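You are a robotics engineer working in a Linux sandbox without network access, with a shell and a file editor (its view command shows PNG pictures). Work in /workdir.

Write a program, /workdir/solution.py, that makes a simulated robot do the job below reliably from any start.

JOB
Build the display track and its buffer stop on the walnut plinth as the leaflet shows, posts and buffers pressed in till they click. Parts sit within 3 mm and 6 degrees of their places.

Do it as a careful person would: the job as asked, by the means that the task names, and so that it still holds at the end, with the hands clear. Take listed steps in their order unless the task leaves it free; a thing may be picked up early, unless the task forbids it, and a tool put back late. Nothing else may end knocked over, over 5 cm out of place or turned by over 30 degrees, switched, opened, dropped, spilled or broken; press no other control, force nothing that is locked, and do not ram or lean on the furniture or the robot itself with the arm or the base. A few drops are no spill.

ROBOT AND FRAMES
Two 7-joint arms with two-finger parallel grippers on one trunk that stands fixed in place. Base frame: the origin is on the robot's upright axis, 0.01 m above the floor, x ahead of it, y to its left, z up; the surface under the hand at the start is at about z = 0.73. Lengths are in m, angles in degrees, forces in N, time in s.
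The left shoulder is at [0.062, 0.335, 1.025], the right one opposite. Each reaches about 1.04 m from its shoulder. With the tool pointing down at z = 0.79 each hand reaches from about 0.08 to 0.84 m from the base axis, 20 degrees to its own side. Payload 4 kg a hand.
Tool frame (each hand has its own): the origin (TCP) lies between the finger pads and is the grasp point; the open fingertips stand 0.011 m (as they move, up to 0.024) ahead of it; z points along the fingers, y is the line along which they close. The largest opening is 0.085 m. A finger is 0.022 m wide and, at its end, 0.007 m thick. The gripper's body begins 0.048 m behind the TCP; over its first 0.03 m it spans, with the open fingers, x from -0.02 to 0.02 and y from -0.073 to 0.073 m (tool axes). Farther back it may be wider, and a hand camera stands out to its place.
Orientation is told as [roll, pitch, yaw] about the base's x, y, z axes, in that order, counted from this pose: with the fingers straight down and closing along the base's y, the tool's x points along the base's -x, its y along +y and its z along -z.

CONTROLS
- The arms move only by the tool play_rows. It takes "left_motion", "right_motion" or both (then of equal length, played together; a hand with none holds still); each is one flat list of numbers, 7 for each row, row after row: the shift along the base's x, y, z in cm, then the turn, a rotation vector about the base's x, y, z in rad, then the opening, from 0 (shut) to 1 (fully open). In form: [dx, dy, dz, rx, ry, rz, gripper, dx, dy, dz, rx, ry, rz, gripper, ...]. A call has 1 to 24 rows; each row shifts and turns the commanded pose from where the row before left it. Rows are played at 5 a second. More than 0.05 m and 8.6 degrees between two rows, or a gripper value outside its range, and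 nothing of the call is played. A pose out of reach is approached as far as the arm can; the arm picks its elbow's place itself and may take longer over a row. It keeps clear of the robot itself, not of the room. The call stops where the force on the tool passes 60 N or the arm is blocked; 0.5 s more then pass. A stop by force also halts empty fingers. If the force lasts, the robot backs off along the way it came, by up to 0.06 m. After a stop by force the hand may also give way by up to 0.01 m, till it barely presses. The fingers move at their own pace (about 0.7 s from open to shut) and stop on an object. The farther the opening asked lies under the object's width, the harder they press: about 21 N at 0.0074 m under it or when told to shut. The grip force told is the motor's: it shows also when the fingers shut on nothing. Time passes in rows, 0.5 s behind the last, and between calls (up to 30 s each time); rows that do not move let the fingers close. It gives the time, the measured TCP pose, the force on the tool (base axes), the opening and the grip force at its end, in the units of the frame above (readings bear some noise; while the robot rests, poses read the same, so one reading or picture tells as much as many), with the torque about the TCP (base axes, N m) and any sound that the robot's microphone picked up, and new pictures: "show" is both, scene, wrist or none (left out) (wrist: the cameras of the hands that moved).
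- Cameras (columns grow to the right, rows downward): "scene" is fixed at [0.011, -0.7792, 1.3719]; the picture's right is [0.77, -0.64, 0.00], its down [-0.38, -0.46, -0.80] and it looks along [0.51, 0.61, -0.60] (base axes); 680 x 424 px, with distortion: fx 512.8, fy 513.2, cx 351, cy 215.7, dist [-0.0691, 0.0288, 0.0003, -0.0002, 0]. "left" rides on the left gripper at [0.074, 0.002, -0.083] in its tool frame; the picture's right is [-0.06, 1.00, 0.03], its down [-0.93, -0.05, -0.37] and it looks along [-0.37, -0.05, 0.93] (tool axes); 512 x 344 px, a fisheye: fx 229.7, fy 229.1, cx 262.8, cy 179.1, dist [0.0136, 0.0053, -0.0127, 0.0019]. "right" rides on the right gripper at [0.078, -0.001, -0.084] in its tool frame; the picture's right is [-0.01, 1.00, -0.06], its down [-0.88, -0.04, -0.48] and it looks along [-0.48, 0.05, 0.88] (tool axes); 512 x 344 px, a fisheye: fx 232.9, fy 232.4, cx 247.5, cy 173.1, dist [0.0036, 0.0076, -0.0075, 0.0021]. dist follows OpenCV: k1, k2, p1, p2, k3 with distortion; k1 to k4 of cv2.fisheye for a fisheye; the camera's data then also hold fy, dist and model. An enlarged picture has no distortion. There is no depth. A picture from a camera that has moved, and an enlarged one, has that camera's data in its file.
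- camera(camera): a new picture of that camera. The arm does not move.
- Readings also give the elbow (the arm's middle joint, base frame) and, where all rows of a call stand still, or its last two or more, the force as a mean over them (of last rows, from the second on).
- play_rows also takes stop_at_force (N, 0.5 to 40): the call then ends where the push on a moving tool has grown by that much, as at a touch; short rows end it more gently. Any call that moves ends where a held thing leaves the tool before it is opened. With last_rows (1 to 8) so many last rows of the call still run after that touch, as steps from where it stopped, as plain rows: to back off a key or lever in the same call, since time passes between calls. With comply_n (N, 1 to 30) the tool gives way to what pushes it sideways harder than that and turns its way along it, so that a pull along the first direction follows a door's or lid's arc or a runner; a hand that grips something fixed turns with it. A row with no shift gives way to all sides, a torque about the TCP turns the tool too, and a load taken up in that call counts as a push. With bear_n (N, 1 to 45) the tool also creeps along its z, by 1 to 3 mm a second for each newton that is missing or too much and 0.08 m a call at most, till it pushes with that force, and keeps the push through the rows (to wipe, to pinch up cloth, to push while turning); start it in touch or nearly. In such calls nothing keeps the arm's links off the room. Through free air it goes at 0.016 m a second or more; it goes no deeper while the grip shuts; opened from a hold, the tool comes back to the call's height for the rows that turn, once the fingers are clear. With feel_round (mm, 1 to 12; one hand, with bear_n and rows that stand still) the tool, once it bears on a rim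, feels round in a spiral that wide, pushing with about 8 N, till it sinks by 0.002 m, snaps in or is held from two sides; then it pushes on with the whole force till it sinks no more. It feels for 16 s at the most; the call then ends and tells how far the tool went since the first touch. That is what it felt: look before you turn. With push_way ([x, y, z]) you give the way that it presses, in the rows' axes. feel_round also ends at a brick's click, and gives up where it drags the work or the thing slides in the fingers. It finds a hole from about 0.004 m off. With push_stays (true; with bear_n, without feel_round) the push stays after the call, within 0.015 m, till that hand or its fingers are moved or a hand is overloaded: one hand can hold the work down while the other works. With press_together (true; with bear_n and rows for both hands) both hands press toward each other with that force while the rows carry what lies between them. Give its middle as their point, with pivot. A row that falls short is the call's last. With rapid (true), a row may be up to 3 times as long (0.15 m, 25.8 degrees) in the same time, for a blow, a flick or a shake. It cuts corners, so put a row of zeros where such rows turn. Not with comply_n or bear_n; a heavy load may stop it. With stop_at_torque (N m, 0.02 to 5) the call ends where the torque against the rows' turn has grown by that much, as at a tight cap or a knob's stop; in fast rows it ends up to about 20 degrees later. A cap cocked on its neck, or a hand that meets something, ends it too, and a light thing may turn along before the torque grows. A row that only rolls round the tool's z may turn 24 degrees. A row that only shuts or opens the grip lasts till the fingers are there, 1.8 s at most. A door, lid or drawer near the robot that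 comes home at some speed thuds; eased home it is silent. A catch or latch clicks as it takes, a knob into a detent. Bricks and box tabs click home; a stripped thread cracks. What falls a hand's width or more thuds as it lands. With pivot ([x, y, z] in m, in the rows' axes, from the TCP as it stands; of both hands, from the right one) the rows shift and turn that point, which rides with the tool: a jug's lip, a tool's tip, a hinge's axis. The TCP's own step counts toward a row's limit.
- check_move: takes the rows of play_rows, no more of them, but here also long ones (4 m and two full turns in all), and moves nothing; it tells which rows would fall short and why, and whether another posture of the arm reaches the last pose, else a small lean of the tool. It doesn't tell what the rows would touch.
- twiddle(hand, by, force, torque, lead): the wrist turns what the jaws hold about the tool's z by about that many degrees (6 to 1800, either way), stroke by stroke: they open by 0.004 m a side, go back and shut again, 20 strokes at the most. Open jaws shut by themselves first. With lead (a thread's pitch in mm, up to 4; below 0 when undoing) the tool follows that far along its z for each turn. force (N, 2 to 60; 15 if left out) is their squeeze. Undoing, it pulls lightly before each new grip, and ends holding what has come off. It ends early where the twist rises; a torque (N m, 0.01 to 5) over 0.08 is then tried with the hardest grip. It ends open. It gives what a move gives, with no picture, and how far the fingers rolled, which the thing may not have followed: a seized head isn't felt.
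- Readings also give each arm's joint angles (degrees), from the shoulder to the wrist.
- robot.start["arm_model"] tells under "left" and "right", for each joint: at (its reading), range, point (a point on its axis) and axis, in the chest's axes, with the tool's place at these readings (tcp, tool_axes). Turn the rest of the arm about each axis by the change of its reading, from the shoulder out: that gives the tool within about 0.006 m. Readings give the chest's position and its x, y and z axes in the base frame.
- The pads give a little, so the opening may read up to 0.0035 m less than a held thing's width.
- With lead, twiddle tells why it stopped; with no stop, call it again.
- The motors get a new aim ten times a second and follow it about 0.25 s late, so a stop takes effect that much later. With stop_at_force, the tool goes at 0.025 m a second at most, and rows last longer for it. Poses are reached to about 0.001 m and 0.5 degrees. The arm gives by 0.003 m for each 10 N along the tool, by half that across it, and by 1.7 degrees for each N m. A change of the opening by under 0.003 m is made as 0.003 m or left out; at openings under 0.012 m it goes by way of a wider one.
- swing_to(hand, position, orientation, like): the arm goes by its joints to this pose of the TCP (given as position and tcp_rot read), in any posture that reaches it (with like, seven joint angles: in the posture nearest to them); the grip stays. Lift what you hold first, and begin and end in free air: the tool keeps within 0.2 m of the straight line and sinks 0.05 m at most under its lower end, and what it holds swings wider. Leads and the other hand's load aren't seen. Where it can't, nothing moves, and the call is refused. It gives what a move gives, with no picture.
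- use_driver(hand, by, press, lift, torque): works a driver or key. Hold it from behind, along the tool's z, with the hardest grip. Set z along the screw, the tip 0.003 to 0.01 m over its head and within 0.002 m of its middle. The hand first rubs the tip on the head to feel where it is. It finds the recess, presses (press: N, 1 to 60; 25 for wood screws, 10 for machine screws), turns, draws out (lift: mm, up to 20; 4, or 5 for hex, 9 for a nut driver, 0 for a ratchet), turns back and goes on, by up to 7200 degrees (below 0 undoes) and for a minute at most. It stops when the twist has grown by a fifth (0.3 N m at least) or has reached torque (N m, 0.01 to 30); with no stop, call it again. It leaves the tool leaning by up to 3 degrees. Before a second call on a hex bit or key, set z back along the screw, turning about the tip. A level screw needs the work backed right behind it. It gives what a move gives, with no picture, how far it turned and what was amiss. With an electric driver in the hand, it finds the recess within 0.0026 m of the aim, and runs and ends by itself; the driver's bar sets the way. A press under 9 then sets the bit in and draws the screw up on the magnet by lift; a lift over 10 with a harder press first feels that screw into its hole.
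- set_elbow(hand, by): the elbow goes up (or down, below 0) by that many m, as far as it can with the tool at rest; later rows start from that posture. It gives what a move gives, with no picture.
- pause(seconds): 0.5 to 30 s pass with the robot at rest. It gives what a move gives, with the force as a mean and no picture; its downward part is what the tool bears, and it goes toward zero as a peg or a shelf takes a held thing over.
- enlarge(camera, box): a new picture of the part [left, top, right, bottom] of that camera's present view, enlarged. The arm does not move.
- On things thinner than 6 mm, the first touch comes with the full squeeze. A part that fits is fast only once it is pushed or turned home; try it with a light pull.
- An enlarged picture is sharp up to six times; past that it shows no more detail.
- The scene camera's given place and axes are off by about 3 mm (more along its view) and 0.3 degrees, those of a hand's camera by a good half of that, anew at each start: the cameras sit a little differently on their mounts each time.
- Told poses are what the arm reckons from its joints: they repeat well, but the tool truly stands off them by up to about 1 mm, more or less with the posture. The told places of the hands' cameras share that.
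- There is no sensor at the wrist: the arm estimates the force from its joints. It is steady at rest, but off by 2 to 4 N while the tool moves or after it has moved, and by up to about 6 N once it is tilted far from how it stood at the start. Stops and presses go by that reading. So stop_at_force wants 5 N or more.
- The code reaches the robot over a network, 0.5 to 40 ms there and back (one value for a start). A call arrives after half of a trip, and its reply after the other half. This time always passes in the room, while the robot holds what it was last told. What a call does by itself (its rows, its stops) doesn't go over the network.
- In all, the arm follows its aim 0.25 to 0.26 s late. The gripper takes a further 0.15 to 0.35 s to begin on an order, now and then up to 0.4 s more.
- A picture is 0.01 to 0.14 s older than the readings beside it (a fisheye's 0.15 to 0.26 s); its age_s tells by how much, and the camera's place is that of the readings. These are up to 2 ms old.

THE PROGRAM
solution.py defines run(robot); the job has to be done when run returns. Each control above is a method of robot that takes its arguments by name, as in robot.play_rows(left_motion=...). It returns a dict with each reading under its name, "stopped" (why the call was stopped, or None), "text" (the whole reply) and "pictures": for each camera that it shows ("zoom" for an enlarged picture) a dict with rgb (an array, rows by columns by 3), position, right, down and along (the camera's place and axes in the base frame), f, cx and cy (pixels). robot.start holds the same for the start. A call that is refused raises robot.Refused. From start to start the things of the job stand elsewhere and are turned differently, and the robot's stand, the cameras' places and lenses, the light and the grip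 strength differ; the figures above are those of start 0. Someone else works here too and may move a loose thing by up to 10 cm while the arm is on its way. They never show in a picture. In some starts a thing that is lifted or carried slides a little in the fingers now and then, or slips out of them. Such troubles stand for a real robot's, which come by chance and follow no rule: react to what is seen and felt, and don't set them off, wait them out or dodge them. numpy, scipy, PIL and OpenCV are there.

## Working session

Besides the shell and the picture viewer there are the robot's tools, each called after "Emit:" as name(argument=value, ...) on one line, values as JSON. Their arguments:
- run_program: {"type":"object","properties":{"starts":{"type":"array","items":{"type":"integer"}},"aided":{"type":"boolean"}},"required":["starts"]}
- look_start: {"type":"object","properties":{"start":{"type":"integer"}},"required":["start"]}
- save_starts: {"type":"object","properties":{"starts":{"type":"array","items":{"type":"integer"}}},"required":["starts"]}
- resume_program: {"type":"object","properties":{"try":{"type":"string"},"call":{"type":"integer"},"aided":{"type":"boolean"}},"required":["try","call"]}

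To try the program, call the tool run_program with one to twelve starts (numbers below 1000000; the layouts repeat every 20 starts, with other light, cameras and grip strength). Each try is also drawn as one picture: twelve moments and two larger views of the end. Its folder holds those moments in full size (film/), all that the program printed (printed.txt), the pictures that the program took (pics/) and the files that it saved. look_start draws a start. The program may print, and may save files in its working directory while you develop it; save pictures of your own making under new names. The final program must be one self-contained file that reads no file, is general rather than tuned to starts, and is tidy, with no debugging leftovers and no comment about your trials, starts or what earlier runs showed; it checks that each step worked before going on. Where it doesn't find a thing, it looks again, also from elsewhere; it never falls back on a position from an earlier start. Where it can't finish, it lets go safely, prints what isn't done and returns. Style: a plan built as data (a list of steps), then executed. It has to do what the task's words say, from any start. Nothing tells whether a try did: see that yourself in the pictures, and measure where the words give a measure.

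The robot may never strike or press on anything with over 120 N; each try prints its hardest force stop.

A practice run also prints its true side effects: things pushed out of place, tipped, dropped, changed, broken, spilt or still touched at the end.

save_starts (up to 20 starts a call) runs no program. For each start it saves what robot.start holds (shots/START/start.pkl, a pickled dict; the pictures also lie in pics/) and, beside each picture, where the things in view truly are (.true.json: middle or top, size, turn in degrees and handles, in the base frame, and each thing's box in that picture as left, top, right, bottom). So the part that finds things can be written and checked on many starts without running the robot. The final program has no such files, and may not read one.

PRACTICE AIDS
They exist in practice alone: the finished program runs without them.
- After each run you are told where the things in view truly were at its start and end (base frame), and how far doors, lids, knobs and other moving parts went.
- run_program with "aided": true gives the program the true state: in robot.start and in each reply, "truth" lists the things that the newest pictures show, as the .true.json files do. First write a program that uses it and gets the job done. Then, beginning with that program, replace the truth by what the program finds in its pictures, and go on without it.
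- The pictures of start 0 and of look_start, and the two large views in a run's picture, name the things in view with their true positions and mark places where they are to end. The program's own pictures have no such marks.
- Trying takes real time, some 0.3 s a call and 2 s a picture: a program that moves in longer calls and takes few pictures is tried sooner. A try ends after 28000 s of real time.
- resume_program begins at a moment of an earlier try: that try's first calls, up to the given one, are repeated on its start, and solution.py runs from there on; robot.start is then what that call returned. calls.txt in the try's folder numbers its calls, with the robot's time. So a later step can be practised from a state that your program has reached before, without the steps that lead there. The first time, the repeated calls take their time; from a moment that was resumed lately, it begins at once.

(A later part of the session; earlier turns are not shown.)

```bash
cd /workdir && cat src/50_planner.py src/60_search.py
```

```text
# --------------------------------------------------------------------------
# Planning: routes, grasps and handovers
# --------------------------------------------------------------------------

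STAND_OFF = 45 * MM
PICK_SLACKS, PUT_SLACKS = (14, 9, 5), (7,)
EASY_LEAN, STEEP_LEAN = 47, 70
DETOURS = [(0, 0), (0, 40), (50, 40), (0, 90), (90, 90), (170, 90), (60, 180), (200, 200)]


def glide(start, end, long_way=False, stride=15 * MM, twist=6):
    """Poses from start to end; the tool leans the short way and rolls either way."""
    axis, lean = np.cross(start[:3, 2], end[:3, 2]), angle(start[:3, 2], end[:3, 2])
    roll = heading(turned(start, axis, lean)[:3, :3].T @ end[:3, 0])
    roll -= np.copysign(360, roll) * long_way
    shift = end[:3, 3] - start[:3, 3]
    count = int(max(np.linalg.norm(shift) / stride, np.hypot(lean, roll) / twist)) + 1
    return [shifted(turned(start, axis, lean * t) @ turn(Z, roll * t), shift * t)
            for t in np.arange(1, count + 1) / count]


def followable(arm, poses):
    """Whether the arm can pass through the poses without winding its wrist past the end of its range."""
    rolls = arm.joints[6:]
    for pose in poses:
        options = arm.linkage.postures(pose)[:, 6]
        rolls = options[np.any(np.abs(options[:, None] - rolls) < 90, axis=1)]
        if not len(rolls):
            return False
    return True


def routes(arm, room, goal):
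    """Free ways to the goal as lists of poses: first those well within the joints' ranges, the direct ones first."""
    start, opening = arm.aim, arm.width
    margin = min(15 * MM, *(room.gap(arm, pose, opening, arm.load) - 2 * MM for pose in (start, goal)))
    for easy, (back, up), long_way in itertools.product((True, False), DETOURS, (False, True)):
        first, last = (shifted(pose, np.array([-back, 0, up]) * MM) for pose in (start, goal))
        for via, pose in ((first, start), (last, goal)):
            via[0, 3] = max(via[0, 3], min(pose[0, 3], 0.3))
            via[2, 3] = max(pose[2, 3], min(start[2, 3], goal[2, 3]) + up * MM)
        legs = [(start, first, False), (first, last, long_way), (last, goal, False)]
        legs = [leg for leg in legs if leg[2] or not np.allclose(leg[0], leg[1])]
        if (followable(arm, [pose for leg in legs for pose in glide(*leg, 80 * MM, 25)]) == easy
                and all(room.gap(arm, pose, opening, arm.load) > margin for leg in legs for pose in glide(*leg))):
            yield [pose for leg in legs for pose in (leg[0], *glide(*leg, 34 * MM, 7.5))][1:] or [goal]


def backed(pose, distance=STAND_OFF):
    return pose @ frame(-distance * Z)


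@dataclass(eq=False)
class Grasp:
    """The tool's pose in a part's frame, the width between the pads, and how awkward a hold it is."""
    tool: np.ndarray
    width: float
    cost: float


@lru_cache(maxsize=None)
def grasps(kind, scale):
    found = []
    for rank, pinch in enumerate(KINDS[kind].pinches):
        forward = -Z if pinch.axis is not Z else -X
        base = frame(axes=np.column_stack([np.cross(pinch.axis, forward), pinch.axis, forward]))
        for spot, pitch, flip, bite in itertools.product(pinch.spots, range(0, 360, 15), (0, 180), pinch.bites):
            tool = frame(np.array(spot) * scale * MM) @ base @ turn(Y, pitch) @ turn(Z, flip)
            width = pinch.width * scale * MM
            cost = 40 * rank + 0.5 * np.linalg.norm(np.subtract(spot, pinch.spots[0])) + 2.5 * (pinch.bites[0] - bite)
            found.append(Grasp(backed(tool, fingertip(width) - bite * scale * MM), width, cost))
    return found


@dataclass(eq=False)
class Hold:
    """An arm with a grasp on a part, which is taken as spun about its axis, and how far the jaws may open."""
    arm: Arm
    grasp: Grasp
    spin: np.ndarray
    opening: float
    cost: float

    def tool(self, pose):
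        return pose @ self.spin @ self.grasp.tool

    def twins(self, spins):
        """The same hold, told for each of the spins that leave the part unchanged."""
        return [replace(self, grasp=replace(self.grasp, tool=turn(Z, spin) @ self.grasp.tool), spin=self.spin @ turn(Z, -spin))
                for spin in spins]


def strain(arm, poses):
    """How near the arm comes to poses that failed it and to the ends of its ranges; infinite beyond those."""
    postures = [arm.linkage.postures(pose) for pose in poses]
    if not all(map(len, postures)) or np.ptp([joints[0, 6] for joints in postures]) > 90:
        return np.inf
    stretch = max(map(arm.linkage.stretch, poses))
    snags = sum(np.all(np.less(apart(poses[0], snag), (60 * MM, 12))) for snag in arm.snags)
    return (40 * snags + 300 * max(0, stretch - 0.95) + 0.3 * max(0, abs(postures[0][0, 6]) - 140)
            + 3 * (len(ELBOWS) - min(map(len, postures))) + 30 * max(0, -arm.side * poses[0][1, 3]))


def holds(arm, room, pose, choice, slacks, kind, most_lean):
    """The ways in which the arm can reach a part at that pose; the best for each grasp of the choice."""
    best = {}
    spins = [turn(Z, spin) for spin in KINDS[kind].spins]
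    for grasp, spin in itertools.product(choice, spins):
        tool = pose @ spin @ grasp.tool
        if -tool[2, 2] < np.cos(np.radians(most_lean)) or abs(tool[2, 1]) > most_lean / 150:
            continue
        cost = grasp.cost + 0.4 * angle(tool[:3, 2], -Z) + 20 * abs(tool[2, 1])
        if grasp in best and best[grasp].cost <= cost or arm.linkage.stretch(tool) > 0.99:
            continue
        for slack in slacks:
            opening = grasp.width + slack * MM
            if room.gap(arm, tool, opening) > 1.2 * MM:
                cost += 1.5 * (slacks[0] - slack) + strain(arm, [tool, backed(tool), shifted(tool, STAND_OFF * Z)])
                clear = min(room.gap(arm, backed(tool, d), opening) - d / 15 for d in (15 * MM, STAND_OFF)) > 0
                if clear and cost < (best[grasp].cost if grasp in best else np.inf):
                    best[grasp] = Hold(arm, grasp, spin, opening, cost)
                break
    return best


def plan_poke(arms, room, point):
    """An arm and a tool pose that set the shut fingertips on a point from above."""
    options = []
    for arm, yaw, lean in itertools.product(arms, range(0, 360, 30), (0, -15, 15, -30, 30)):
        tip = np.array([11 * MM * np.sign(lean), 0, fingertip(0)])
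        tool = frame(point) @ turn(Z, yaw) @ turn(Y, -lean) @ FINGERS_DOWN @ frame(-tip)
        if room.gap(arm, shifted(tool, 5 * MM * Z), 0) > 3 * MM:
            options.append((abs(lean) + strain(arm, [tool, backed(tool)]) + 0.02 * apart(arm.pose, tool)[1]
                            + 20 * apart(arm.pose, tool)[0], arm, tool))
    return cheapest(options, "no hand can reach there")


def plan_vantage(arms, room, target, offset):
    """An arm and a tool pose from which its camera sees the target, from about that offset."""
    options = []
    for arm, pull, yaw in itertools.product(arms, (0, 0.06, 0.12, 0.2), range(0, 360, 30)):
        eye = target + offset + pull * unit((np.array([0.35, 0.3 * arm.side, 0]) - target - offset) * (1, 1, 0))
        tool = turn(Z, yaw) @ FINGERS_DOWN
        sight = tool[:3, :3] @ (Z - 0.15 * X)
        tool = turned(tool, np.cross(sight, target - eye), angle(sight, target - eye))
        tool = shifted(tool, eye - apply(tool, arm.camera[:3, 3]))
        cost = 300 * pull + strain(arm, [tool]) + 0.05 * apart(arm.pose, tool)[1] + 20 * apart(arm.pose, tool)[0]
        if cost < min([np.inf] + [option[0] for option in options]) and room.gap(arm, tool, FULL_OPENING) > 15 * MM:
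            options.append((cost, arm, tool))
    return cheapest(options, "no hand can look there")


def within_reach(arm, room, wish, target):
    """A free pose that the arm reaches, from which the target looks much as from the wished one."""
    across = np.cross(Z, arm.linkage.shoulder - target)
    poses = [(lean + 0.4 * abs(roll), turned(wish @ turn(Z, roll), across, lean, target))
             for lean, roll in itertools.product(range(0, 50, 8), (0, -20, 20))]
    return cheapest([(cost + strain(arm, [pose]), pose) for cost, pose in poses
                     if room.gap(arm, pose, FULL_OPENING) > 18 * MM], "the hand cannot get there")[0]


def cheapest(options, complaint):
    cost, *choice = min(options, key=lambda option: option[0], default=[np.inf])
    if cost == np.inf:
        raise Setback(complaint)
    return choice


def leave_room(giver, taker):
    """Whether two holds leave each other room on one part."""
    giving = Room(giver.arm.body(giver.grasp.tool, giver.grasp.width + 12 * MM))
    return all(giving.gap_to(apply(piece.pose, piece.shape.skin(10 * MM)), 9 * MM, 8 * MM) > 8 * MM
               for back in (0, 20 * MM, STAND_OFF)
               for piece in taker.arm.body(backed(taker.grasp.tool, back), taker.grasp.width + 16 * MM))


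def meeting(room, part, giver, taker, place):
    """A pose at that place for a part that passes from one hold to the other, or None."""
    first, second = giver.grasp.tool[:3, 2], taker.grasp.tool[:3, 2]
    left, up = unit(second - first) * giver.arm.side, -unit(first + second)
    level = frame(axes=np.array([np.cross(left, up), left, up])) @ frame(-part.at(frame()).middle)
    options = []
    for yaw, pitch in itertools.product((0, -20, 20, -40, 40), (0, -25, 25, -55, 55, -85, 85)):
        pose = frame(place) @ turn(Z, yaw) @ turn(Y, pitch) @ level
        tools = [(hold.arm, pose @ hold.grasp.tool) for hold in (giver, taker)]
        cost = 0.2 * (abs(yaw) + abs(pitch)) + sum(strain(arm, [tool, backed(tool)]) for arm, tool in tools)
        if cost < 35 and all(room.gap(arm, tool, 40 * MM, part.at(inverse(tool) @ pose)) > 12 * MM for arm, tool in tools):
            options.append((cost, pose))
    return min(options, key=lambda option: option[0])[1] if options else None


@dataclass
class Transfer:
    """A part is picked with one hold and put with another, or with the same.

    It is handed over at the meeting pose, if there is one. It goes to its seat,
    or first to a stopover on the table, where it can be taken anew.
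    """
    part: Thing
    pick: Hold
    put: Hold
    meeting: np.ndarray = None
    stopover: np.ndarray = None

    def __lt__(self, other):
        return self.pick.cost + self.put.cost < other.pick.cost + other.put.cost


class TransferPlanner:
    """Finds how one of some like parts can get to a seat."""

    def __init__(self, bench, arms, parts, seat, most_lean):
        self.bench, self.arms, self.parts = bench, arms, parts
        self.holds = partial(holds, kind=parts[0].kind, most_lean=most_lean)
        self.every = grasps(parts[0].kind, bench.scale)
        self.room = bench.room(but=parts[0] if len(parts) == 1 else None)
        self.puts = {arm: self.holds(arm, self.room, seat, self.every, PUT_SLACKS) for arm in arms}

    def picks(self, arm, choice):
        return [(part, pick) for part in self.parts for pick in
                self.holds(arm, self.bench.room(but=part), part.pose, choice, PICK_SLACKS).values()]

    def best(self):
        direct = [Transfer(part, pick, puts[pick.grasp]) for arm, puts in self.puts.items()
                  for part, pick in self.picks(arm, puts)]
        if direct:
            return min(direct)
        picks = [option for arm in self.arms for option in self.picks(arm, self.every)]
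        return self.handed_over(picks) or self.by_stopover(picks)

    def handed_over(self, picks):
        picks = [(part, twin) for part, pick in picks for twin in pick.twins(KINDS[part.kind].spins)]
        puts = [put for puts in self.puts.values() for put in puts.values()]
        if not picks or not puts or KINDS[self.parts[0].kind].round:
            return None
        first, second = np.array([pick.grasp.tool for _, pick in picks]), np.array([put.grasp.tool for put in puts])
        cosines = first[:, :3, 2] @ second[:, :3, 2].T
        fitting = np.argwhere((cosines < 0.57) & (cosines > -0.88) & (cdist(first[:, :3, 3], second[:, :3, 3]) > 40 * MM))
        pairs = sorted(Transfer(*picks[i], puts[j]) for i, j in fitting if picks[i][1].arm is not puts[j].arm)
        pairs = list(itertools.islice((pair for pair in thinned(pairs, 8000) if leave_room(pair.pick, pair.put)), 16))
        spots = [self.bench.spot(0.15, -self.bench.plinth.place[1]), *self.bench.free_spots(self.parts[0])[:2]]
        places = [spot + height * Z for spot in spots for height in (0.075, 0.1)] + [spot + 0.15 * Z for spot in spots]
        for place, pair in itertools.product(places, pairs):
            pair.meeting = meeting(self.room, pair.part, pair.pick, pair.put, place)
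            if pair.meeting is not None:
                return pair
        return None

    def by_stopover(self, picks):
        """Sets a part down where it can go straight on to its seat or, failing that, where it lies free."""
        if not picks:
            return None
        part = min(picks, key=lambda option: option[1].cost)[0]
        picks = {arm: {pick.grasp: pick for other, pick in picks if other is part and pick.arm is arm} for arm in self.arms}
        room, fallback = self.bench.room(but=part), None
        for spot, up, yaw in itertools.product(self.bench.free_spots(part), KINDS[part.kind].ups, range(0, 360, 45)):
            pose = frame(spot + 6 * MM * Z) @ turn(Z, yaw) @ resting(part.shape, up)
            if room.gap_to(apply(pose, part.shape.skin(4 * MM))) < 5 * MM:
                continue
            transfers = [Transfer(part, picks[arm][grasp], put, stopover=pose) for arm in self.arms
                         for grasp, put in self.holds(arm, room, pose, picks[arm], PICK_SLACKS[:1]).items()]
            if transfers and any(self.holds(arm, room, shifted(pose, -6 * MM * Z), puts, PICK_SLACKS[:1])
                                 for arm, puts in self.puts.items()):
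                return min(transfers)
            fallback = fallback or min(transfers, default=None)
        return fallback if fallback and apart(fallback.stopover, part.pose)[0] > 40 * MM else None


def plan_drag(bench, part):
    """The level shift that brings a hemmed-in part farthest into the open."""
    room, skin = Room(bench.things(but=part)), apply(part.pose, part.shape.skin(4 * MM))
    waist = np.column_stack([skin[:, :2], np.full(len(skin), part.middle[2])])
    options = []
    for yaw in range(0, 360, 20):
        for shift in np.outer(np.arange(5, 50, 5) * MM, turn(Z, yaw)[:3, 0]):
            if room.gap_to(skin + shift + 2 * MM * Z, 0, -2 * MM) < -2 * MM:
                break
            brink = max(0, bench.table.distance(part.middle + shift - 0.1 * Z) + 60 * MM)
            away = np.linalg.norm((part.middle + shift)[:2] - (0.45, 0))
            options.append((brink + 0.1 * away - room.gap_to(waist + shift) - 0.15 * np.linalg.norm(shift), shift))
    return cheapest(options, f"the {part.kind} is wedged")[0]


# --------------------------------------------------------------------------
# Searching: where in a picture a kind of thing may lie
# --------------------------------------------------------------------------

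def resting(shape, up):
    """The pose of a shape that lies at the origin with that side up."""
    pose = turn(np.cross(up, Z) if up[2] > -1 else X, angle(up, Z))
    corners = apply(pose, shape.corners)
    low, high = corners.min(axis=0), corners.max(axis=0)
    return shifted(pose, -np.r_[(low + high)[:2] / 2, low[2]])


def stencil(shape, pose):
    """For a resting shape: points inside it, points round it, and its edges as seen from above."""
    above = apply(inverse(pose), 0.3 * Z)
    rim, tangents = shape.edges(above)
    tangents = tangents @ pose[:3, :3].T
    keep = thinned(np.flatnonzero(~shape.hides(rim, above, -0.05 * MM) & (np.abs(tangents[:, 2]) < 0.5)), 70)
    x, y, top = apply(pose, shape.corners).max(axis=0)
    sides = [(a, b) for a in (-1, 1) for b in (-0.8, -0.3, 0, 0.3, 0.8)]
    moat = [((x + 7 * MM) * a, (y + 7 * MM) * b, z) for a, b in sides + [side[::-1] for side in sides] for z in (0, top)]
    return apply(pose, shape.core()), np.array(moat), apply(pose, rim[keep]), tangents[keep]


class Chart:
    """A view laid flat on the table: the colour and the edge in each of its cells."""
    CELL, SIZE = 2 * MM, 600

    def __init__(self, view, table, known=()):
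        self.eye, self.height = view.eye, table.place[2]
        self.likelihood = lru_cache(maxsize=None)(self._likelihood)
        steps = (np.arange(self.SIZE) - self.SIZE / 2) * self.CELL
        self.grid = np.dstack([*np.meshgrid(self.eye[0] + steps, self.eye[1] + steps),
                               np.full((self.SIZE, self.SIZE), self.height)])
        screens = view.riders + [thing for thing in known if thing.kind not in TINTS]
        self.open = view.frames(self.grid) & ~self.covered_by(screens)
        self.outside = table.distance(self.grid - 40 * MM * Z)
        shades = np.log(view.sample(self.grid) + 8)
        bare = self.open & (self.outside < -20 * MM) & ~self.covered_by(known)
        shades -= commonest(shades[bare if bare.sum() > 500 else self.open])
        self.tints = np.dstack([shades.mean(axis=2), -np.diff(shades, axis=2)])
        slope = cv2.Scharr(shades, -1, 1, 0) / 32 + 1j * cv2.Scharr(shades, -1, 0, 1) / 32
        edges = (slope ** 2).sum(axis=2) * self.open
        edges /= np.abs(edges) + 0.07 ** 2
        self.edges = cv2.GaussianBlur(edges.real, (0, 0), 1) + 1j * cv2.GaussianBlur(edges.imag, (0, 0), 1)

    def zoom(self, heights):
        """Cells to a metre, for things that far above the table."""
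        drop = self.eye[2] - self.height
        return (drop / self.CELL / np.maximum(drop - heights, 5 * MM)).astype(np.float32)

    def read(self, layer, spots, offsets):
        """The layer's values where these offsets from each spot on the table are seen."""
        spots, offsets = (spots - self.eye).astype(np.float32), offsets.astype(np.float32)
        column, row = (np.clip((spots[:, k, None] + offsets[:, k]) * self.zoom(offsets[:, 2]) + (self.SIZE + 1) / 2,
                               0, self.SIZE - 1).astype(np.int32) for k in (0, 1))
        return layer.take(row * self.SIZE + column)

    def covered_by(self, things):
        mask = np.zeros((self.SIZE, self.SIZE), np.uint8)
        for corners in (apply(thing.pose, piece) for thing in things for piece in thing.shape.pieces):
            cells = (corners - self.eye)[:, :2] * self.zoom(corners[:, 2:] - self.height) + (self.SIZE + 1) / 2
            cv2.fillConvexPoly(mask, cv2.convexHull(cells.astype(np.int32)), 1)
        return cv2.dilate(mask, None) > 0

    def _likelihood(self, kind):
        mean, scatter = np.float32(TINTS[kind])
        return np.exp(-0.5 * (((self.tints - mean) / scatter) ** 2).sum(axis=2)) / np.prod(scatter)

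    def chance(self, kind, known):
        """How surely each cell's colour is that of a thing of that kind, other than the known ones."""
        total = 0.5 + self.likelihood(kind) + self.likelihood("table") + self.likelihood("trim") * (self.outside > -14 * MM)
        for other in TINTS.keys() & {thing.kind for thing in known}:
            total += 3 * self.likelihood(other) * self.covered_by([thing for thing in known if thing.kind == other])
        return np.pad((self.open * self.likelihood(kind) / total)[1:-1, 1:-1], 1)

    def candidates(self, kind, shape, count, known=(), reach=0.3):
        """The likeliest things of that kind lying flat on the table, each with its merit."""
        chance, found = self.chance(kind, known), []
        places = self.grid[::2, ::2][self.outside[::2, ::2] < 15 * MM]
        places = places[np.linalg.norm((places - self.eye)[:, :2], axis=1) < reach]
        for up in KINDS[kind].ups[:3 if KINDS[kind].turns is ANY else 2 + (kind == "beam")]:
            pose = resting(shape, up)
            core, moat, rim, tangents = stencil(shape, pose)
            breadth = max(3, int(0.7 * np.ptp(core[:, :2], axis=0).min() / self.CELL))
            promise = self.read(cv2.dilate(cv2.blur(chance, (breadth, breadth)), None), places, core.mean(axis=0)[None])
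            spots = thinned(places[promise[:, 0] > 0.3], 6000 // (1 + breadth // 20))
            pace = min(30, np.degrees(6 * MM / np.linalg.norm(rim[:, :2], axis=1).max()))
            for yaw in np.arange(0, 180 if KINDS[kind].spins is HALF else 360, pace):
                spin = turn(Z, yaw)
                merits = self.read(chance, spots, apply(spin, core)).mean(axis=1)
                best = np.argsort(-merits)[:1000]
                across = -(apply(spin, tangents) @ (1, -1j, 0)) ** 2
                edge = (self.read(self.edges, spots[best], apply(spin, rim)) @ across).real / len(rim)
                spill = self.read(chance, spots[best], apply(spin, moat))
                merits = (merits[best] * (1 - np.minimum(spill[:, ::2], spill[:, 1::2]).mean(axis=1)) ** 2) * edge
                found += [(merits[k], spots[best[k]], spin @ pose) for k in np.argsort(-merits)[:60]]
        found.sort(key=lambda entry: -entry[0])
        chosen = []
        while found and len(chosen) < count:
            merit, spot, pose = found[0]
            thing = Thing(kind, shape, shifted(pose, spot))
            chosen.append((thing, merit))
            gaps = thing.distance(np.array([entry[1] for entry in found]) + thing.middle - spot)
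            found = [entry for entry, gap in zip(found, gaps) if gap > 9 * MM]
        return chosen

    def trim(self, inward):
        """The places where wood gives way to the table's colour in that direction, with their weights."""
        trim, table = self.likelihood("trim"), self.likelihood("table")
        trim, table = (self.open * likelihood / (trim + table + 1) for likelihood in (trim, table))
        step = np.rint(2 * inward[1::-1]).astype(int)
        weights = np.roll(trim, step, (0, 1)) * np.roll(table, -step, (0, 1))
        return self.grid[weights > 0.2], weights[weights > 0.2]


def commonest(colours):
    """The colour round which most of the colours cluster."""
    colours = thinned(colours, 600)
    tints = np.column_stack([colours.mean(axis=1), np.diff(colours, axis=1)]) / TINTS["table"][1]
    near = np.linalg.norm(tints[:, None] - tints, axis=2) < 1.5
    return np.median(colours[near[near.sum(axis=1).argmax()]], axis=0)


def facing(plinth):
    """A frame at the plinth whose x points across it, away from the robot."""
    return frame(plinth.place) @ turn(Z, heading(plinth.pose[:3, 0]) % 180 - 90)


def find_table(charts, plinth):
    """The table, placed by the wooden trim along its front and along its right end."""
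    ahead = facing(plinth)
    ahead[2, 3] = charts[0].height
    trims = [[np.concatenate(column) for column in zip(*(chart.trim(ahead[:3, k]) for chart in charts))] for k in (0, 1)]
    options = []
    for yaw in np.arange(-14, 14, 0.25):
        pose, corner, total = ahead @ turn(Z, yaw), np.zeros(3), 0
        for k, (places, weights) in enumerate(trims):
            offsets = np.arange(80 * (k + 1), 700) * MM
            votes = np.histogram((pose[:3, 3] - places) @ pose[:3, k], offsets, weights=weights)[0]
            votes = np.convolve(votes, np.hanning(14), "same")
            corner[k], total = -offsets[votes.argmax()] - 8 * MM, total + votes.max()
        options.append((Thing("table", TABLE, pose @ frame(corner)), total))
    return best_fit(options)[0]


def find_plinth(views, rough_table):
    """The plinth and the kit's scale, from views of both hands."""
    def sized(plinth, scale, eye):
        """The plinth at another scale, but looking the same from the eye."""
        farther = scale * MM / plinth.shape.size - 1
        return Thing("plinth", plinth_shape(scale), shifted(plinth.pose, (plinth.place - eye) * farther))

    options = []
    for view in views:
        chart = Chart(view, rough_table)
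        guesses = [found for scale in np.arange(0.9, 1.17, 0.025)
                   for found in chart.candidates("plinth", plinth_shape(scale), 1, reach=0.6)]
        seen, _ = best_fit(fit(guess.at(turned(guess.pose, Z, spin)), [view], spread(6, np.array([0.3, 0.3, 1.5])))
                           for guess, _ in best_few(guesses) for spin in HALF)
        if seen:
            options += [fit(sized(seen, scale, view.eye), views, spread(2.5, 0.4)) for scale in np.arange(0.9, 1.11, 0.01)]
    plinth, score = best_fit(options)
    note("plinth", score)
    if score < 0.48:
        raise Setback("the plinth was not found")
    return plinth, plinth.shape.size / MM


def find_leaflet(views, table, known):
    """The leaflet, which stands along the back of the table, behind the first of the known things."""
    def fitted(scale, pose, doubt):
        return fit(Thing("leaflet", leaflet_shape(scale), pose), views, doubt * (1, 1, 0.1, 0.1, 0.1, 1), known)

    foot = TABLE.corners[:, 0].max() - leaflet_shape(1).corners[:, 0].max()
    middle = apply(inverse(table.pose), known[0].place)[1]
    leaflet, _ = best_fit(fitted(scale, table.pose @ frame((foot, middle + aside * MM, 0)), sliding(14, 1))
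                          for scale, aside in itertools.product((0.96, 1, 1.04), range(-90, 91, 30)))
    leaflet, score = best_fit(fitted(scale, leaflet.pose, sliding(6, 0.5)) for scale in np.arange(0.92, 1.09, 0.01))
    if score < 0.3:
        raise Setback("the leaflet was not found")
    note("leaflet", score, leaflet.shape.size, ps(inverse(table.pose) @ leaflet.pose))
    return leaflet


def draped(thing, eye, room):
    """The thing slid along the line of sight and tilted until it lies as low as the things under it allow."""
    ray, middle = (eye - thing.middle) / (eye - thing.middle)[2], thing.middle
    skin = apply(thing.pose, thing.shape.skin(4 * MM))
    lengthwise = np.linalg.svd((skin - middle) * (1, 1, 0), full_matrices=False)[2][0]
    tilts = [(pitch, roll) for pitch in (0, -4, 4, -9, 9, -16, 16, -25, 25) for roll in (0, -20, 20)]
    options = [(lift + 0.15 * (abs(pitch) + abs(roll)), lift, pitch, roll)
               for lift in range(-12, 90, 2) for pitch, roll in tilts]
    for _, lift, pitch, roll in sorted(options):
        tilt = turned(turned(frame(), lengthwise, roll, middle), np.cross(Z, lengthwise), pitch, middle)
        move = shifted(tilt, lift * MM * ray)
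        if room.gap_to(apply(move, skin), 0, -2 * MM) >= -2 * MM:
            return thing.at(shifted(move, MM * ray) @ thing.pose)
    return thing


def in_slot(guess, view, bench):
    """The guess in its stand, whichever way round fits the view better, and its score."""
    return best_fit(fit(guess.at(guess.pose @ turn(Z, spin)), [view], sliding(3, 1), bench.things()) for spin in HALF)


def identify(guess, views, bench, heaped):
    """The guess in whichever of its look-alike poses fits the views best, and its score.

    If heaped, it may lie on top of other things.
    """
    def evidence(option):
        """Of two poses that fit, the one that explains more edges is the better."""
        thing, score = option
        return (score - 0.25) * sum(probe(thing, view, MM, known).shares.sum() for view in views)

    kind, known, eye = KINDS[guess.kind], bench.things(), views[0].eye
    ray = (eye - guess.middle) / (eye - guess.middle)[2]
    nearest = max(kind.ups, key=lambda up: guess.pose[2, :3] @ up)
    ahead = turn(Z, heading((guess.pose @ inverse(resting(guess.shape, nearest)))[:3, 0]))
    options = [fit(guess, views, kind.doubt(3, 7), known, ahead[:3, :3])] if views[1:] else []
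    for up in kind.ups:
        for spin in NONE if kind.round and abs(up[2]) == 1 else kind.turns:
            flat = guess.at(frame(bench.height * Z) @ ahead @ turn(Z, spin) @ resting(guess.shape, up))
            flat.pose = shifted(flat.pose, guess.middle - flat.middle + (flat.middle - guess.middle)[2] * ray)
            sunk = -Room(known).gap_to(apply(flat.pose, flat.shape.skin(4 * MM)), 0, -7 * MM)
            if sunk < 7 * MM:
                options.append(fit(flat, views, kind.doubt(0.7, 1), known, ahead[:3, :3]))
            if sunk > 2 * MM and heaped:
                options.append(fit(draped(flat, eye, bench.room()), views, kind.doubt(3, 7), known, ahead[:3, :3]))
    options = [fit(thing, views, kind.doubt(1 + heaped, 2 + 3 * heaped) * 0.7, known, ahead[:3, :3])
               for thing, _ in sorted(options, key=evidence)[-3:]]
    thing, score = max(options, key=evidence, default=(guess, 0))
    in_sight = max(view.shows(apply(thing.pose, thing.shape.core()), known).mean() for view in views)
    return thing, score * min(1, 0.3 + in_sight)
```

```bash
cd /workdir && cat src/65_scout.py; cat dev/ed.py; cat mk.sh res.sh tr.sh tv.sh
```

```text
# --------------------------------------------------------------------------
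# Moving about and finding things
# --------------------------------------------------------------------------

ROUGH_TABLE = Thing("table", Shape().block((300, 760), (-400, 400), (-200, 0)), frame((0, 0, 0.735)))
OVERVIEWS = [(0.38, 0.22, 15), (0.42, 0.16, 25), (0.34, 0.3, 5)]
CALIBRATION_POSES = [(0, 0.09, 0.08, 0, -20, 20), (-0.02, 0.07, 0.09, -25, 0, 100),
                     (-0.02, 0.09, 0.09, 15, 0, 100), (-0.04, 0.07, 0.11, 0, -10, 170)]
SEARCH_SPOTS = [(0.12, 0), (0.14, -0.31), (0.36, -0.31), (0.14, 0.33), (0.36, 0.33), (0.28, 0), (0.25, 0.55)]
POOR_FIT, FAIR_FIT, GOOD_FIT, SURE_FIT = 0.33, 0.37, 0.45, 0.54
SIGHT_LINES = np.array([(0.03, 0, 0.33), (-0.1, 0.1, 0.27), (-0.1, -0.1, 0.27), (0.1, 0.05, 0.25), (-0.16, 0, 0.22)])


class Scout:
    """Moves both arms through free air, and keeps the bench up to date with what their cameras find."""

    def __init__(self, robot):
        self.arms = [Arm(robot, hand) for hand in HANDS]
        self.bench = None

    def other(self, arm):
        return self.arms[arm is self.arms[0]]

    def room_for(self, arm):
        other = self.other(arm)
        return self.bench.room(extra=other.body(other.pose, other.width) + other.carried(other.pose))

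    def follow_route(self, arm, goal):
        arm.aim = shifted(arm.aim, arm.pose[:3, 3] - arm.aim[:3, 3])
        poses = next(filter(arm.can_follow, itertools.islice(routes(arm, self.room_for(arm), goal), 12)), None)
        return poses is not None and arm.move(*poses) and np.all(np.less(apart(arm.pose, goal), (5 * MM, 2.5)))

    def travel(self, arm, goal):
        """Brings the tool to the goal; where no route does, the arm takes a new posture high up first."""
        if self.follow_route(arm, goal):
            return
        note("NO ROUTE", arm.hand, ps(arm.pose), ps(goal))
        high = frame((0.4, 0.3 * arm.side, self.bench.height + 0.26))
        waits = [frame(high[:3, 3], arm.aim[:3, :3]), *(high @ turn(Z, yaw * arm.side) @ FINGERS_DOWN for yaw in (0, 150))]
        if any(self.follow_route(arm, wait) for wait in waits):
            arm.swing(waits[-1])
            if self.follow_route(arm, goal):
                return
        arm.snags.append(goal)
        raise Setback(f"the {arm.hand} hand has no free way")

    def park(self, arm):
        goal = frame((0.32, 0.5 * arm.side, self.bench.height + 0.24)) @ turn(Z, 90 * arm.side) @ FINGERS_DOWN
        if apart(arm.pose, goal)[0] > 20 * MM:
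            self.travel(arm, goal)

    def go_look(self, target, offset):
        arm, tool = plan_vantage(self.arms, self.bench.room(), target, offset)
        self.park(self.other(arm))
        self.travel(arm, tool)
        arm.set_jaws(FULL_OPENING)
        return arm

    def lay_out(self, plinth, scale, views):
        bench = Bench(plinth, scale)
        rough = ROUGH_TABLE.at(frame(bench.height * Z))
        bench.table = find_table([Chart(view, rough, [plinth]) for view in views], plinth)
        bench.fixtures["leaflet"] = find_leaflet(views, bench.table, [plinth])
        self.bench = bench

    def get_bearings(self, x, y, lean):
        """Finds the plinth, the table and the leaflet, and sets both cameras true on the plinth."""
        for arm in self.arms:
            arm.swing(frame((x, y * arm.side, 1.06)) @ turn(Y, -lean) @ FINGERS_DOWN)
        views, close_ups = [arm.look() for arm in self.arms], []
        self.lay_out(*find_plinth(views, ROUGH_TABLE), views)
        centre = facing(self.bench.plinth)
        for arm in self.arms:
            self.park(self.other(arm))
            half = apply(centre, np.array([(x, y * arm.side, 0) for x in (-0.08, 0.08) for y in (-0.05, 0.18)]))
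            for x, y, z, roll, pitch, yaw in CALIBRATION_POSES:
                wish = (centre @ frame((x, y * arm.side, z)) @ turn(X, roll * arm.side) @ turn(Y, pitch)
                        @ turn(Z, yaw * arm.side) @ FINGERS_DOWN)
                with suppress(Setback):
                    self.travel(arm, within_reach(arm, self.bench.room(), wish, half.mean(axis=0)))
                    close_ups.append(arm.look(half))
        self.lay_out(*calibrate(self.bench.plinth, self.bench.scale, close_ups), views)
        return views

    def scan(self, target, offset, thorough):
        """Looks at a place and notes the missing things that are there.

        A thorough scan also tries things lying on top of others, and takes a second look at doubtful ones.
        """
        bench = self.bench
        arm = self.go_look(target, offset)
        view = arm.look()
        chart, doubtful = Chart(view, bench.table, bench.things()), []
        for kind in KINDS:
            for guess, slotted in self.guesses(kind, chart):
                if bench.missing()[kind] and self.in_sight(guess, view):
                    close_up = arm.look(around(guess.corners, 15 * MM))
                    thing, score = (in_slot(guess, close_up, bench) if slotted
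                                    else identify(guess, [close_up], bench, thorough))
                    judge(self, guess, slotted, view, close_up, thing, score)
                    if score > GOOD_FIT and slotted or score > SURE_FIT and thing.corners[:, 2].min() < bench.height + 2 * MM:
                        bench.add(thing)
                    elif score > POOR_FIT and thorough:
                        doubtful.append((thing, score, close_up))
        for guess, _, close_up in best_few(doubtful):
            if bench.missing()[guess.kind]:
                self.confirm(guess, close_up)
        return view

    def guesses(self, kind, chart):
        """Where missing things of a kind may be: in their stand, or where the chart suggests."""
        bench = self.bench
        yield from ((slot, True) for slot in bench.slots(kind))
        if bench.missing()[kind]:
            found = chart.candidates(kind, bench.shapes[kind], bench.missing()[kind] + 2, bench.things())
            yield from ((guess, False) for guess, merit in found if merit > 0.08)

    def in_sight(self, guess, view):
        alike = [thing for thing in self.bench.things() if thing.kind in (guess.kind, "leaflet")]
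        return (view.frames(guess.corners).all() and angle(view.eye - guess.middle, Z) < 50
                and view.shows(apply(guess.pose, guess.shape.core()), alike).mean() > 0.6)

    def confirm(self, guess, first):
        """Takes a second look at a doubtful thing from another side, and notes it if it is there."""
        lines = SIGHT_LINES[1:] @ self.bench.table.pose[:3, :3].T
        line = min(lines, key=lambda line: abs(angle(line, first.eye - guess.middle) - 35))
        arm = self.go_look(guess.middle, 0.85 * line)
        views = [first, arm.look(around(guess.corners, 15 * MM))]
        thing, score = identify(guess, views, self.bench, True)
        judge(self, guess, 2, first, views[1], thing, score)
        if score > GOOD_FIT:
            self.bench.add(thing)

    def search(self, done, spots=None, lines=SIGHT_LINES, thorough=True):
        """Looks at the spots, or else all over the work place, from one side after another until done."""
        spots = spots or [self.bench.spot(*spot) for spot in SEARCH_SPOTS]
        views = []
        for line, spot in itertools.product(lines, spots):
            if not done():
                with suppress(Setback):
                    views.append(self.scan(spot, self.bench.table.pose[:3, :3] @ line, thorough))
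        return views

    def survey(self):
        """Finds the plinth and what lies round it."""
        for overview in OVERVIEWS:
            with suppress(Setback):
                views = self.get_bearings(*overview)
                views += self.search(lambda: not self.bench.missing(), lines=SIGHT_LINES[:2], thorough=False)
                self.bench.fixtures["leaflet"] = find_leaflet(views, self.bench.table, [self.bench.plinth])
                return
        raise Setback("the plinth was not found")

    def find_parts(self, kind):
        """The loose parts of a kind. A lost one is sought where it was last seen; everywhere, if no other is left."""
        bench = self.bench

        def parts():
            return [part for part in bench.loose if part.kind == kind]

        if bench.missing()[kind] and kind in bench.last_seen:
            self.search(lambda: not bench.missing()[kind], [bench.last_seen[kind]], SIGHT_LINES[:3])
        if not parts():
            self.search(parts, lines=SIGHT_LINES[:1])
        if not parts():
            bench.loose, bench.fixtures = [], {"leaflet": bench.fixtures["leaflet"]}
            self.search(lambda: not bench.missing())
        if not parts():
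            raise Setback(f"no {kind} was found")
        return parts()

    def find_work(self):
        """Finds the plinth again, with all that is built on it."""
        bench = self.bench
        for line in SIGHT_LINES[:3]:
            arm, work = self.go_look(bench.plinth.place, line), bench.work()
            options = [fit(work, [arm.look(around(work.corners, 20 * MM))], sliding(6, 2), bench.loose)]
            if options[0][1] < SURE_FIT:
                chart = Chart(arm.look(), bench.table, [*bench.fixtures.values(), *bench.loose])
                for guess, _ in chart.candidates("plinth", bench.plinth.shape, 3):
                    view = arm.look(around(guess.corners, 30 * MM))
                    options += [fit(work.at(guess.pose @ turn(Z, spin)), [view], sliding(10, 3), bench.loose) for spin in HALF]
            work, score = best_fit(options)
            if score > GOOD_FIT:
                bench.plinth.pose = work.pose
                return
        raise Setback("the plinth was not found")


def sub(f,a,b):
    import glob
    f,=glob.glob(f'/workdir/src/{f}*'); s=open(f).read(); assert s.count(a)==1,(f,s.count(a),a); open(f,'w').write(s.replace(a,b))
def between(f,a,b,new):
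    import glob
    f,=glob.glob(f'/workdir/src/{f}*'); s=open(f).read(); assert s.count(a)==1,(f,s.count(a),a); i=s.index(a); j=s.index(b,i+1) if b else len(s); open(f,'w').write(s[:i]+new+s[j:])
#!/bin/sh
cd /workdir; cat src/*.py dev/trace.py dev/e6.py "$@" > solution.py; python3 -c "import solution"
#!/bin/sh
# res.sh RUNDIR STATE NSTEPS [extra python before]
cat > /tmp/res.py <<X
def run(robot):
    B,steps=resumed(robot,'$1',$2)
    try:
        ${4:-pass}
        for s in steps[:$3]: B.complete(s)
        B.retire()
    except Exception as e: note(traceback.format_exc()); print("CRASH",repr(e)[:200])
    pickle.dump(LOG,open('seen.pkl','wb'))
X
/workdir/mk.sh /tmp/res.py
#!/bin/sh
# tr.sh RUN [from-regex] [nlines] : outline ; with V=1 all lines
f=/workdir/runs/$1/trace.txt
if [ -n "$V" ]; then awk -v p="${2:-STEP}" '$0~p{q=1} q' $f | grep -vE '^lined' | sed -E 's/ +/ /g; s/\[ /[/g; s/(\.[0-9])[0-9]{3,}/\1/g; s/stop_at_force/saf/; s/stopped: //; s/the commanded pose now lies/cmd/' | head -${3:-60} | cut -c1-${W:-150}
else awk -v p="${2:-STEP}" '$0~p{q=1} q' $f | grep -vE '^(  #|lined|cal|leaflet|plinth)' | awk '/^  fit/{if($3<0.55) printf "[%s %s %s] ",$1,$2,$3; next} /^missing/{printf "m%.1f ",$2; next} /^seen/{printf "(short %s off %s) ",$(NF-2),$NF; next} /^STEP/{printf "\n"} {printf "%s | ",$0}' | sed -E 's/ +/ /g; s/\[ /[/g; s/ missing \{\}//; s/([0-9]{3})\.[0-9]*/\1/g' | head -${3:-60} | cut -c1-${W:-900}; echo; fi
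#!/bin/sh
# tv.sh RUN regex n : compact verbose trace
awk -v p="${2:-STEP}" '$0~p{q=1} q' /workdir/runs/$1/trace.txt | grep -vE "${X:-^lined}" | head -${3:-40} | python3 -c "
import sys,re
for l in sys.stdin:
    l=re.sub(r' +',' ',l.strip()).replace('[ ','[').replace(' ]',']')
    l=re.sub(r'J7 [-0-9.]+ \|','',l); l=re.sub(r'(stopped: )?stopped in row (\d+).*FORCE.*',r'FORCE@\2',l); l=re.sub(r\"\{'stop_at_force': ([0-9.]+)\}\",r'saf\1',l)
    l=re.sub(r' t\d+ ',' ',l); l=l.replace('moved ','').replace('d[0. 0. 0.] ','')
    if l.startswith('fit'): a=l.split(' ',3); l=' '.join(a[:3])+' '+re.sub(r'-?\d+\.\d*',lambda m:'%g'%round(float(m[0]),1),a[3])
    else: l=re.sub(r'-?\d+\.\d*',lambda m:'%g'%round(float(m[0]),2 if l[0] in 'JP' else 1),l)
    print(l[:${W:-150}])
"
```

```bash
cd /workdir && cat dev/trace.py dev/e6.py | cut -c1-220; cat dev/dbg.py | cut -c1-200
```

```text
import pickle,time,traceback,os
np.set_printoptions(precision=2,suppress=True,linewidth=200)
_L=open('trace.txt','w'); _N=[0,0]
import builtins
def note(*a): builtins.print(*a,file=_L,flush=True)
def ps(T): return f"{T[:3,3]*1000} {Rotation.from_matrix(T[:3,:3]).as_euler('xyz',degrees=True)}"
class Spy:
    def __init__(s,r): s._r=r; s.start=r.start; s.Refused=r.Refused; s.truth=r.start.get('truth')
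    def __getattr__(s,n):
        def f(**k):
            r=getattr(s._r,n)(**k); _N[0]+=1
            if r.get('truth'): s.truth=r['truth']
            if n in('play_rows','swing_to','pause'):
                for h in HANDS:
                    if h+'_motion' in k or k.get('hand')==h:
                        m=np.array(k.get(h+'_motion',[0]*7)).reshape(-1,7); o={a:b for a,b in k.items() if 'motion' not in a and n=='play_rows'}
                        extra=[l for l in r['text'].split('\n') if l.strip() and not l.startswith(('left_','right_','chest','time_s')) and 'joints allow' not in l]
                        note(f"  #{_N[0]} t{r['time_s']:.0f} {h[0]} n{len(m)} d{m[:,:3].sum(0)*10} {o or ''} -> {np.array(r[h+'_position'])*1000} F{np.array(r[h+'_contact_force'])} w{r[h+'_gripper_width']*1000:.1f} g{r[h
            elif n=='check_move' and 'fall short' in r['text']: note('  check:',r['text'][:300])
            return r
        return f
def draw(things,v,others=(),label=''):
    im=v.picture['rgb'][:,:,::-1].copy()
    for t in things:
        p=probe(t,v,1.2*MM,[o for o in others if o is not t])
        if not len(p.points): continue
        w=p.match(np.zeros(len(p.points)),.3*MM)[1]
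        for u,a in zip(v.project(p.points),w):
            cv2.circle(im,tuple(int(c*16) for c in u),12,(0,int(255*min(1,2*a)),int(255*min(1,2-2*a))) if a>.25 else (255,0,255),-1,cv2.LINE_AA,4)
    cv2.putText(im,label,(3,14),0,.5,(0,0,0),3); cv2.putText(im,label,(3,14),0,.5,(0,255,255),1)
    return im
_fit=fit
def fit(thing,views,doubt,others=(),axes=np.eye(3)):
    t,sc=_fit(thing,views,doubt,others,axes)
    if not QUIET[0]:
        _N[1]+=1; d=step_between(thing.pose,t.pose)
        note(f"  fit{_N[1]} {thing.kind} {sc:.2f} moved {d[:3]*1000} {np.degrees(d[3:])}")
        cv2.imwrite(f'f{_N[1]:03d}.jpg',draw([t],views[-1],others,f'{_N[1]} {thing.kind} {sc:.2f}'),[1,92])
    return t,sc
QUIET=[False]


LOG=[]
def pack(v): return (v.picture,v.mount.offset,v.riders[0].pose)
def judge(B,guess,slotted,view,close,thing,score):
    thing=thing or guess
    if score>.3: note(f'J {guess.kind} slot{int(slotted)} score {score:.2f} at {thing.middle*1000} up {thing.pose[2,:3]} n{len(LOG)}')
    if B.bench.built or B.bench.last_seen or score>.33: LOG.append(dict(kind=guess.kind,pose=guess.pose,slotted=slotted,view=pack(view),close=pack(close),known=[(x.kind,x.pose,x.shape.size*1000) for x in B.bench.things()
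def plan_note(t,parts,seat):
    if t is None: return note('PLAN none',[ps(p.pose) for p in parts])
    lean=lambda T:round(angle(T[:3,2],-Z))
    note(f'PLAN {t.part.kind} at {t.part.middle*1000} up {t.part.pose[2,:3]} {t.pick.arm.hand} lean {lean(t.pick.tool(t.part.pose))} c{t.pick.cost:.0f} -> {t.put.arm.hand} lean {lean(t.put.tool(seat if t.stopover is None
class suppress:
    def __init__(s,*a): pass
    def __enter__(s): pass
    def __exit__(s,t,e,tb):
        if t is Setback: note('suppressed',e); return True
import builtins
def print(*a): note('PRINT',*a); builtins.print(*a)
def quietly(f):
    def g(*a,**k):
        old=QUIET[0]; QUIET[0]=True
        try: return f(*a,**k)
        finally: QUIET[0]=old
    return g
Scout.scan=quietly(Scout.scan); Scout.survey=quietly(Scout.survey)
STATES=[]
def state(B,tag):
    b=B.bench; P=lambda t:(t.kind,t.pose.copy(),t.shape.size*1000)
    STATES.append(dict(tag=tag,call=_N[0],plinth=P(b.plinth),height=b.height,upright=b.upright,table=b.table.pose,fixtures=[P(t) for t in b.fixtures.values()],loose=[P(t) for t in b.loose],built={n:P(t) for n,t in b.buil
        arms=[dict(offset=a.mount.offset,aim=a.aim,jaws=a.jaws,snags=list(a.snags),reading={k:v for k,v in a.reading.items() if k!='pictures'}) for a in B.arms]))
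    pickle.dump((START[0],STATES),open('states.pkl','wb'))
_attempt=Builder.attempt
def attempt(B,step):
    note(f'STEP {step.name} call {_N[0]} state {len(STATES)} cpu {time.process_time():.0f} missing {dict(B.bench.missing())}'); state(B,step.name); CUR[0]=step
    return _attempt(B,step)
Builder.attempt=attempt
_find=Scout.find_parts
def find_parts(B,kind):
    n=_N[0]; r=_find(B,kind)
    if _N[0]!=n: note('FOUND state',len(STATES)); state(B,CUR[0].name)
    return r
Scout.find_parts=find_parts
START=[None]; CUR=[None]
_run=run
def run(robot):
    START[0]=robot.start
    try: _run(Spy(robot))
    except Exception as e: note(traceback.format_exc()); print("CRASH",repr(e)[:200])
    pickle.dump(LOG,open('seen.pkl','wb'))
def restore(B,S):
    SH=lambda k,s:(leaflet_shape(s) if k=='leaflet' else b.shapes[k])
    k,P,s=S['plinth']; b=B.bench=Bench(Thing(k,plinth_shape(s),P),s); T=lambda e:Thing(e[0],SH(e[0],e[2]),e[1])
    b.height,b.upright,b.table=S['height'],S['upright'],Thing('table',TABLE,S['table'])
    b.fixtures={e[0]:T(e) for e in S['fixtures']}; b.loose=[T(e) for e in S['loose']]; b.built={n:T(e) for n,e in S['built'].items()}; b.last_seen=S['last']
    for a,e in zip(B.arms,S['arms']):
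        a.mount.offset,a.mount.doubt,a.aim,a.jaws,a.snags,a.reading=e['offset'],.7*MM,e['aim'],e['jaws'],e['snags'],e['reading']
    return b
def resumed(robot,d,n):
    start,states=pickle.load(open(f'/workdir/runs/{d}/states.pkl','rb')); S=states[n]
    r=Spy(robot); r.start=START[0]=start; B=Builder(r); restore(B,S); _N[0]=S['call']
    return B,PLAN[[s.name for s in PLAN].index(S['tag']):]
import glob,pickle,sys,time
exec(''.join(open(f).read() for f in sorted(glob.glob('/workdir/src/*.py'))))
np.set_printoptions(precision=2,suppress=True,linewidth=170)
def rpose(l,h): return frame(l[h+'_position'],Rotation.from_euler('xyz',l[h+'_tcp_rot'],degrees=True).as_matrix()@FINGERS_DOWN[:3,:3])
def load(paths,mounts):
    V={}
    for p in paths:
        for t,pic,l,tr in pickle.load(open(p,'rb')):
            h=min((h for h in HANDS if h+'_position' in l),key=lambda h:np.linalg.norm(np.array(l[h+'_position'])-pic['position']))
            v=View(pic,mounts[h],[Thing('fingers',finger_shape(round(l[h+'_gripper_width']*1000)),rpose(l,h))]); v.hand=h; v.tool=rpose(l,h); v.truth=tr
            V[t]=v
    return V
def draw(things,v,others=(),k=1,crop=False,label=''):
    im=cv2.resize(v.picture['rgb'][:,:,::-1].copy(),None,fx=k,fy=k,interpolation=cv2.INTER_CUBIC); al=[]
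    for t in things:
        p=probe(t,v,1.2*MM,[o for o in others if o is not t])
        if not len(p.points): continue
        w=p.match(np.zeros(len(p.points)),.3*MM)[1]
        for u,a in zip((v.project(p.points)+.5)*k-.5,w):
            cv2.circle(im,tuple(int(c*16) for c in u),14,(0,int(255*min(1,2*a)),int(255*min(1,2-2*a))) if a>.25 else (255,0,255),-1,cv2.LINE_AA,4); al.append(u)
    if crop and al:
        al=np.array(al); c=(al.min(0)+al.max(0))/2; r=(al.max(0)-al.min(0)).max()/2*1.25
        im=cv2.warpAffine(im,np.array([[256/r,0,256-256/r*c[0]],[0,256/r,256-256/r*c[1]]]),(512,512),flags=cv2.INTER_CUBIC)
    cv2.putText(im,label,(3,14),0,.5,(0,0,0),3); cv2.putText(im,label,(3,14),0,.5,(0,255,255),1)
    return im
def sheet(ims,n=4,out='/tmp/m.png',k=1):
    H=max(i.shape[0] for i in ims);W=max(i.shape[1] for i in ims)
    ims=[np.pad(i,((0,H-i.shape[0]),(0,W-i.shape[1]),(0,0))) for i in ims]
    n=min(n,len(ims))
    while len(ims)%n: ims.append(ims[0]*0)
    im=np.vstack([np.hstack(ims[r:r+n]) for r in range(0,len(ims),n)])
    cv2.imwrite(out,cv2.resize(im,None,fx=k,fy=k,interpolation=cv2.INTER_AREA))
def ps(T): return f"{T[:3,3]*1000} {Rotation.from_matrix(T[:3,:3]).as_euler('xyz',degrees=True)}"
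def dataset(ids=None):
    exec(open('dev/aid.py').read(),globals())
    for i,(p,P,s,off,T) in sorted(pickle.load(open('dev/data.pkl','rb')).items()):
        if ids and i not in ids: continue
        V=load([p],{h:Mount(off[h],.7*MM) for h in HANDS})
        yield i,V,truth_bench(T,Bench(Thing('plinth',plinth_shape(s),P),s))
note=lambda *a:None
def unpack(p): return View(p[0],Mount(p[1],.7*MM),[Thing('fingers',finger_shape(85),p[2])])
_SH=lru_cache(None)(lambda k,s:(leaflet_shape if k=='leaflet' else KINDS[k].shape)(s))
_B={}
def seen(paths):
    for p in paths:
        for n,e in enumerate(pickle.load(open(p,'rb'))):
            k=[Thing(a,_SH(a,s),P) for a,P,s in e['known']]
            if p not in _B: _B[p]=Bench(k[0],e['known'][0][2])
            import copy; b=copy.copy(_B[p]); b.plinth=k[0]; b.table=Thing('table',TABLE,e['table']); b.loose=k[1:]
            e.update(b=b,guess=Thing(e['kind'],b.shapes[e['kind']],e['pose']),view=unpack(e['view']),close=unpack(e['close']),tag=p.split('start')[1].split('/')[0]+f'.{n}')
            yield e
def pics(d,pat):
    import json
    for f in sorted(glob.glob(f'{d}/pics/{pat}.json')):
        if '.true' in f or '/000_' in f: continue
        p=json.load(open(f)); p['rgb']=cv2.imread(f[:-4]+'png')[:,:,::-1].copy(); yield p
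def firsts(d):
    return [View(next(pics(d,'*_'+h)),Mount(),[Thing('fingers',finger_shape(85),frame((.38,.22*s,1.06))@turn(Y,-15)@FINGERS_DOWN)]) for h,s in(('left',1),('right',-1))]
def offline(d,n):
    src=open('/workdir/dev/e6.py').read(); exec(src[src.index('def restore'):src.index('def resumed')]+src[src.index('def plan_note'):src.index('class suppress')].replace(' note(',' print('),globals()
    start,states=pickle.load(open(f'/workdir/runs/{d}/states.pkl','rb'))
    class R: pass
    R.start=start; B=Builder(R); return B,restore(B,states[n]),PLAN[[s.name for s in PLAN].index(states[n]['tag'])]
```

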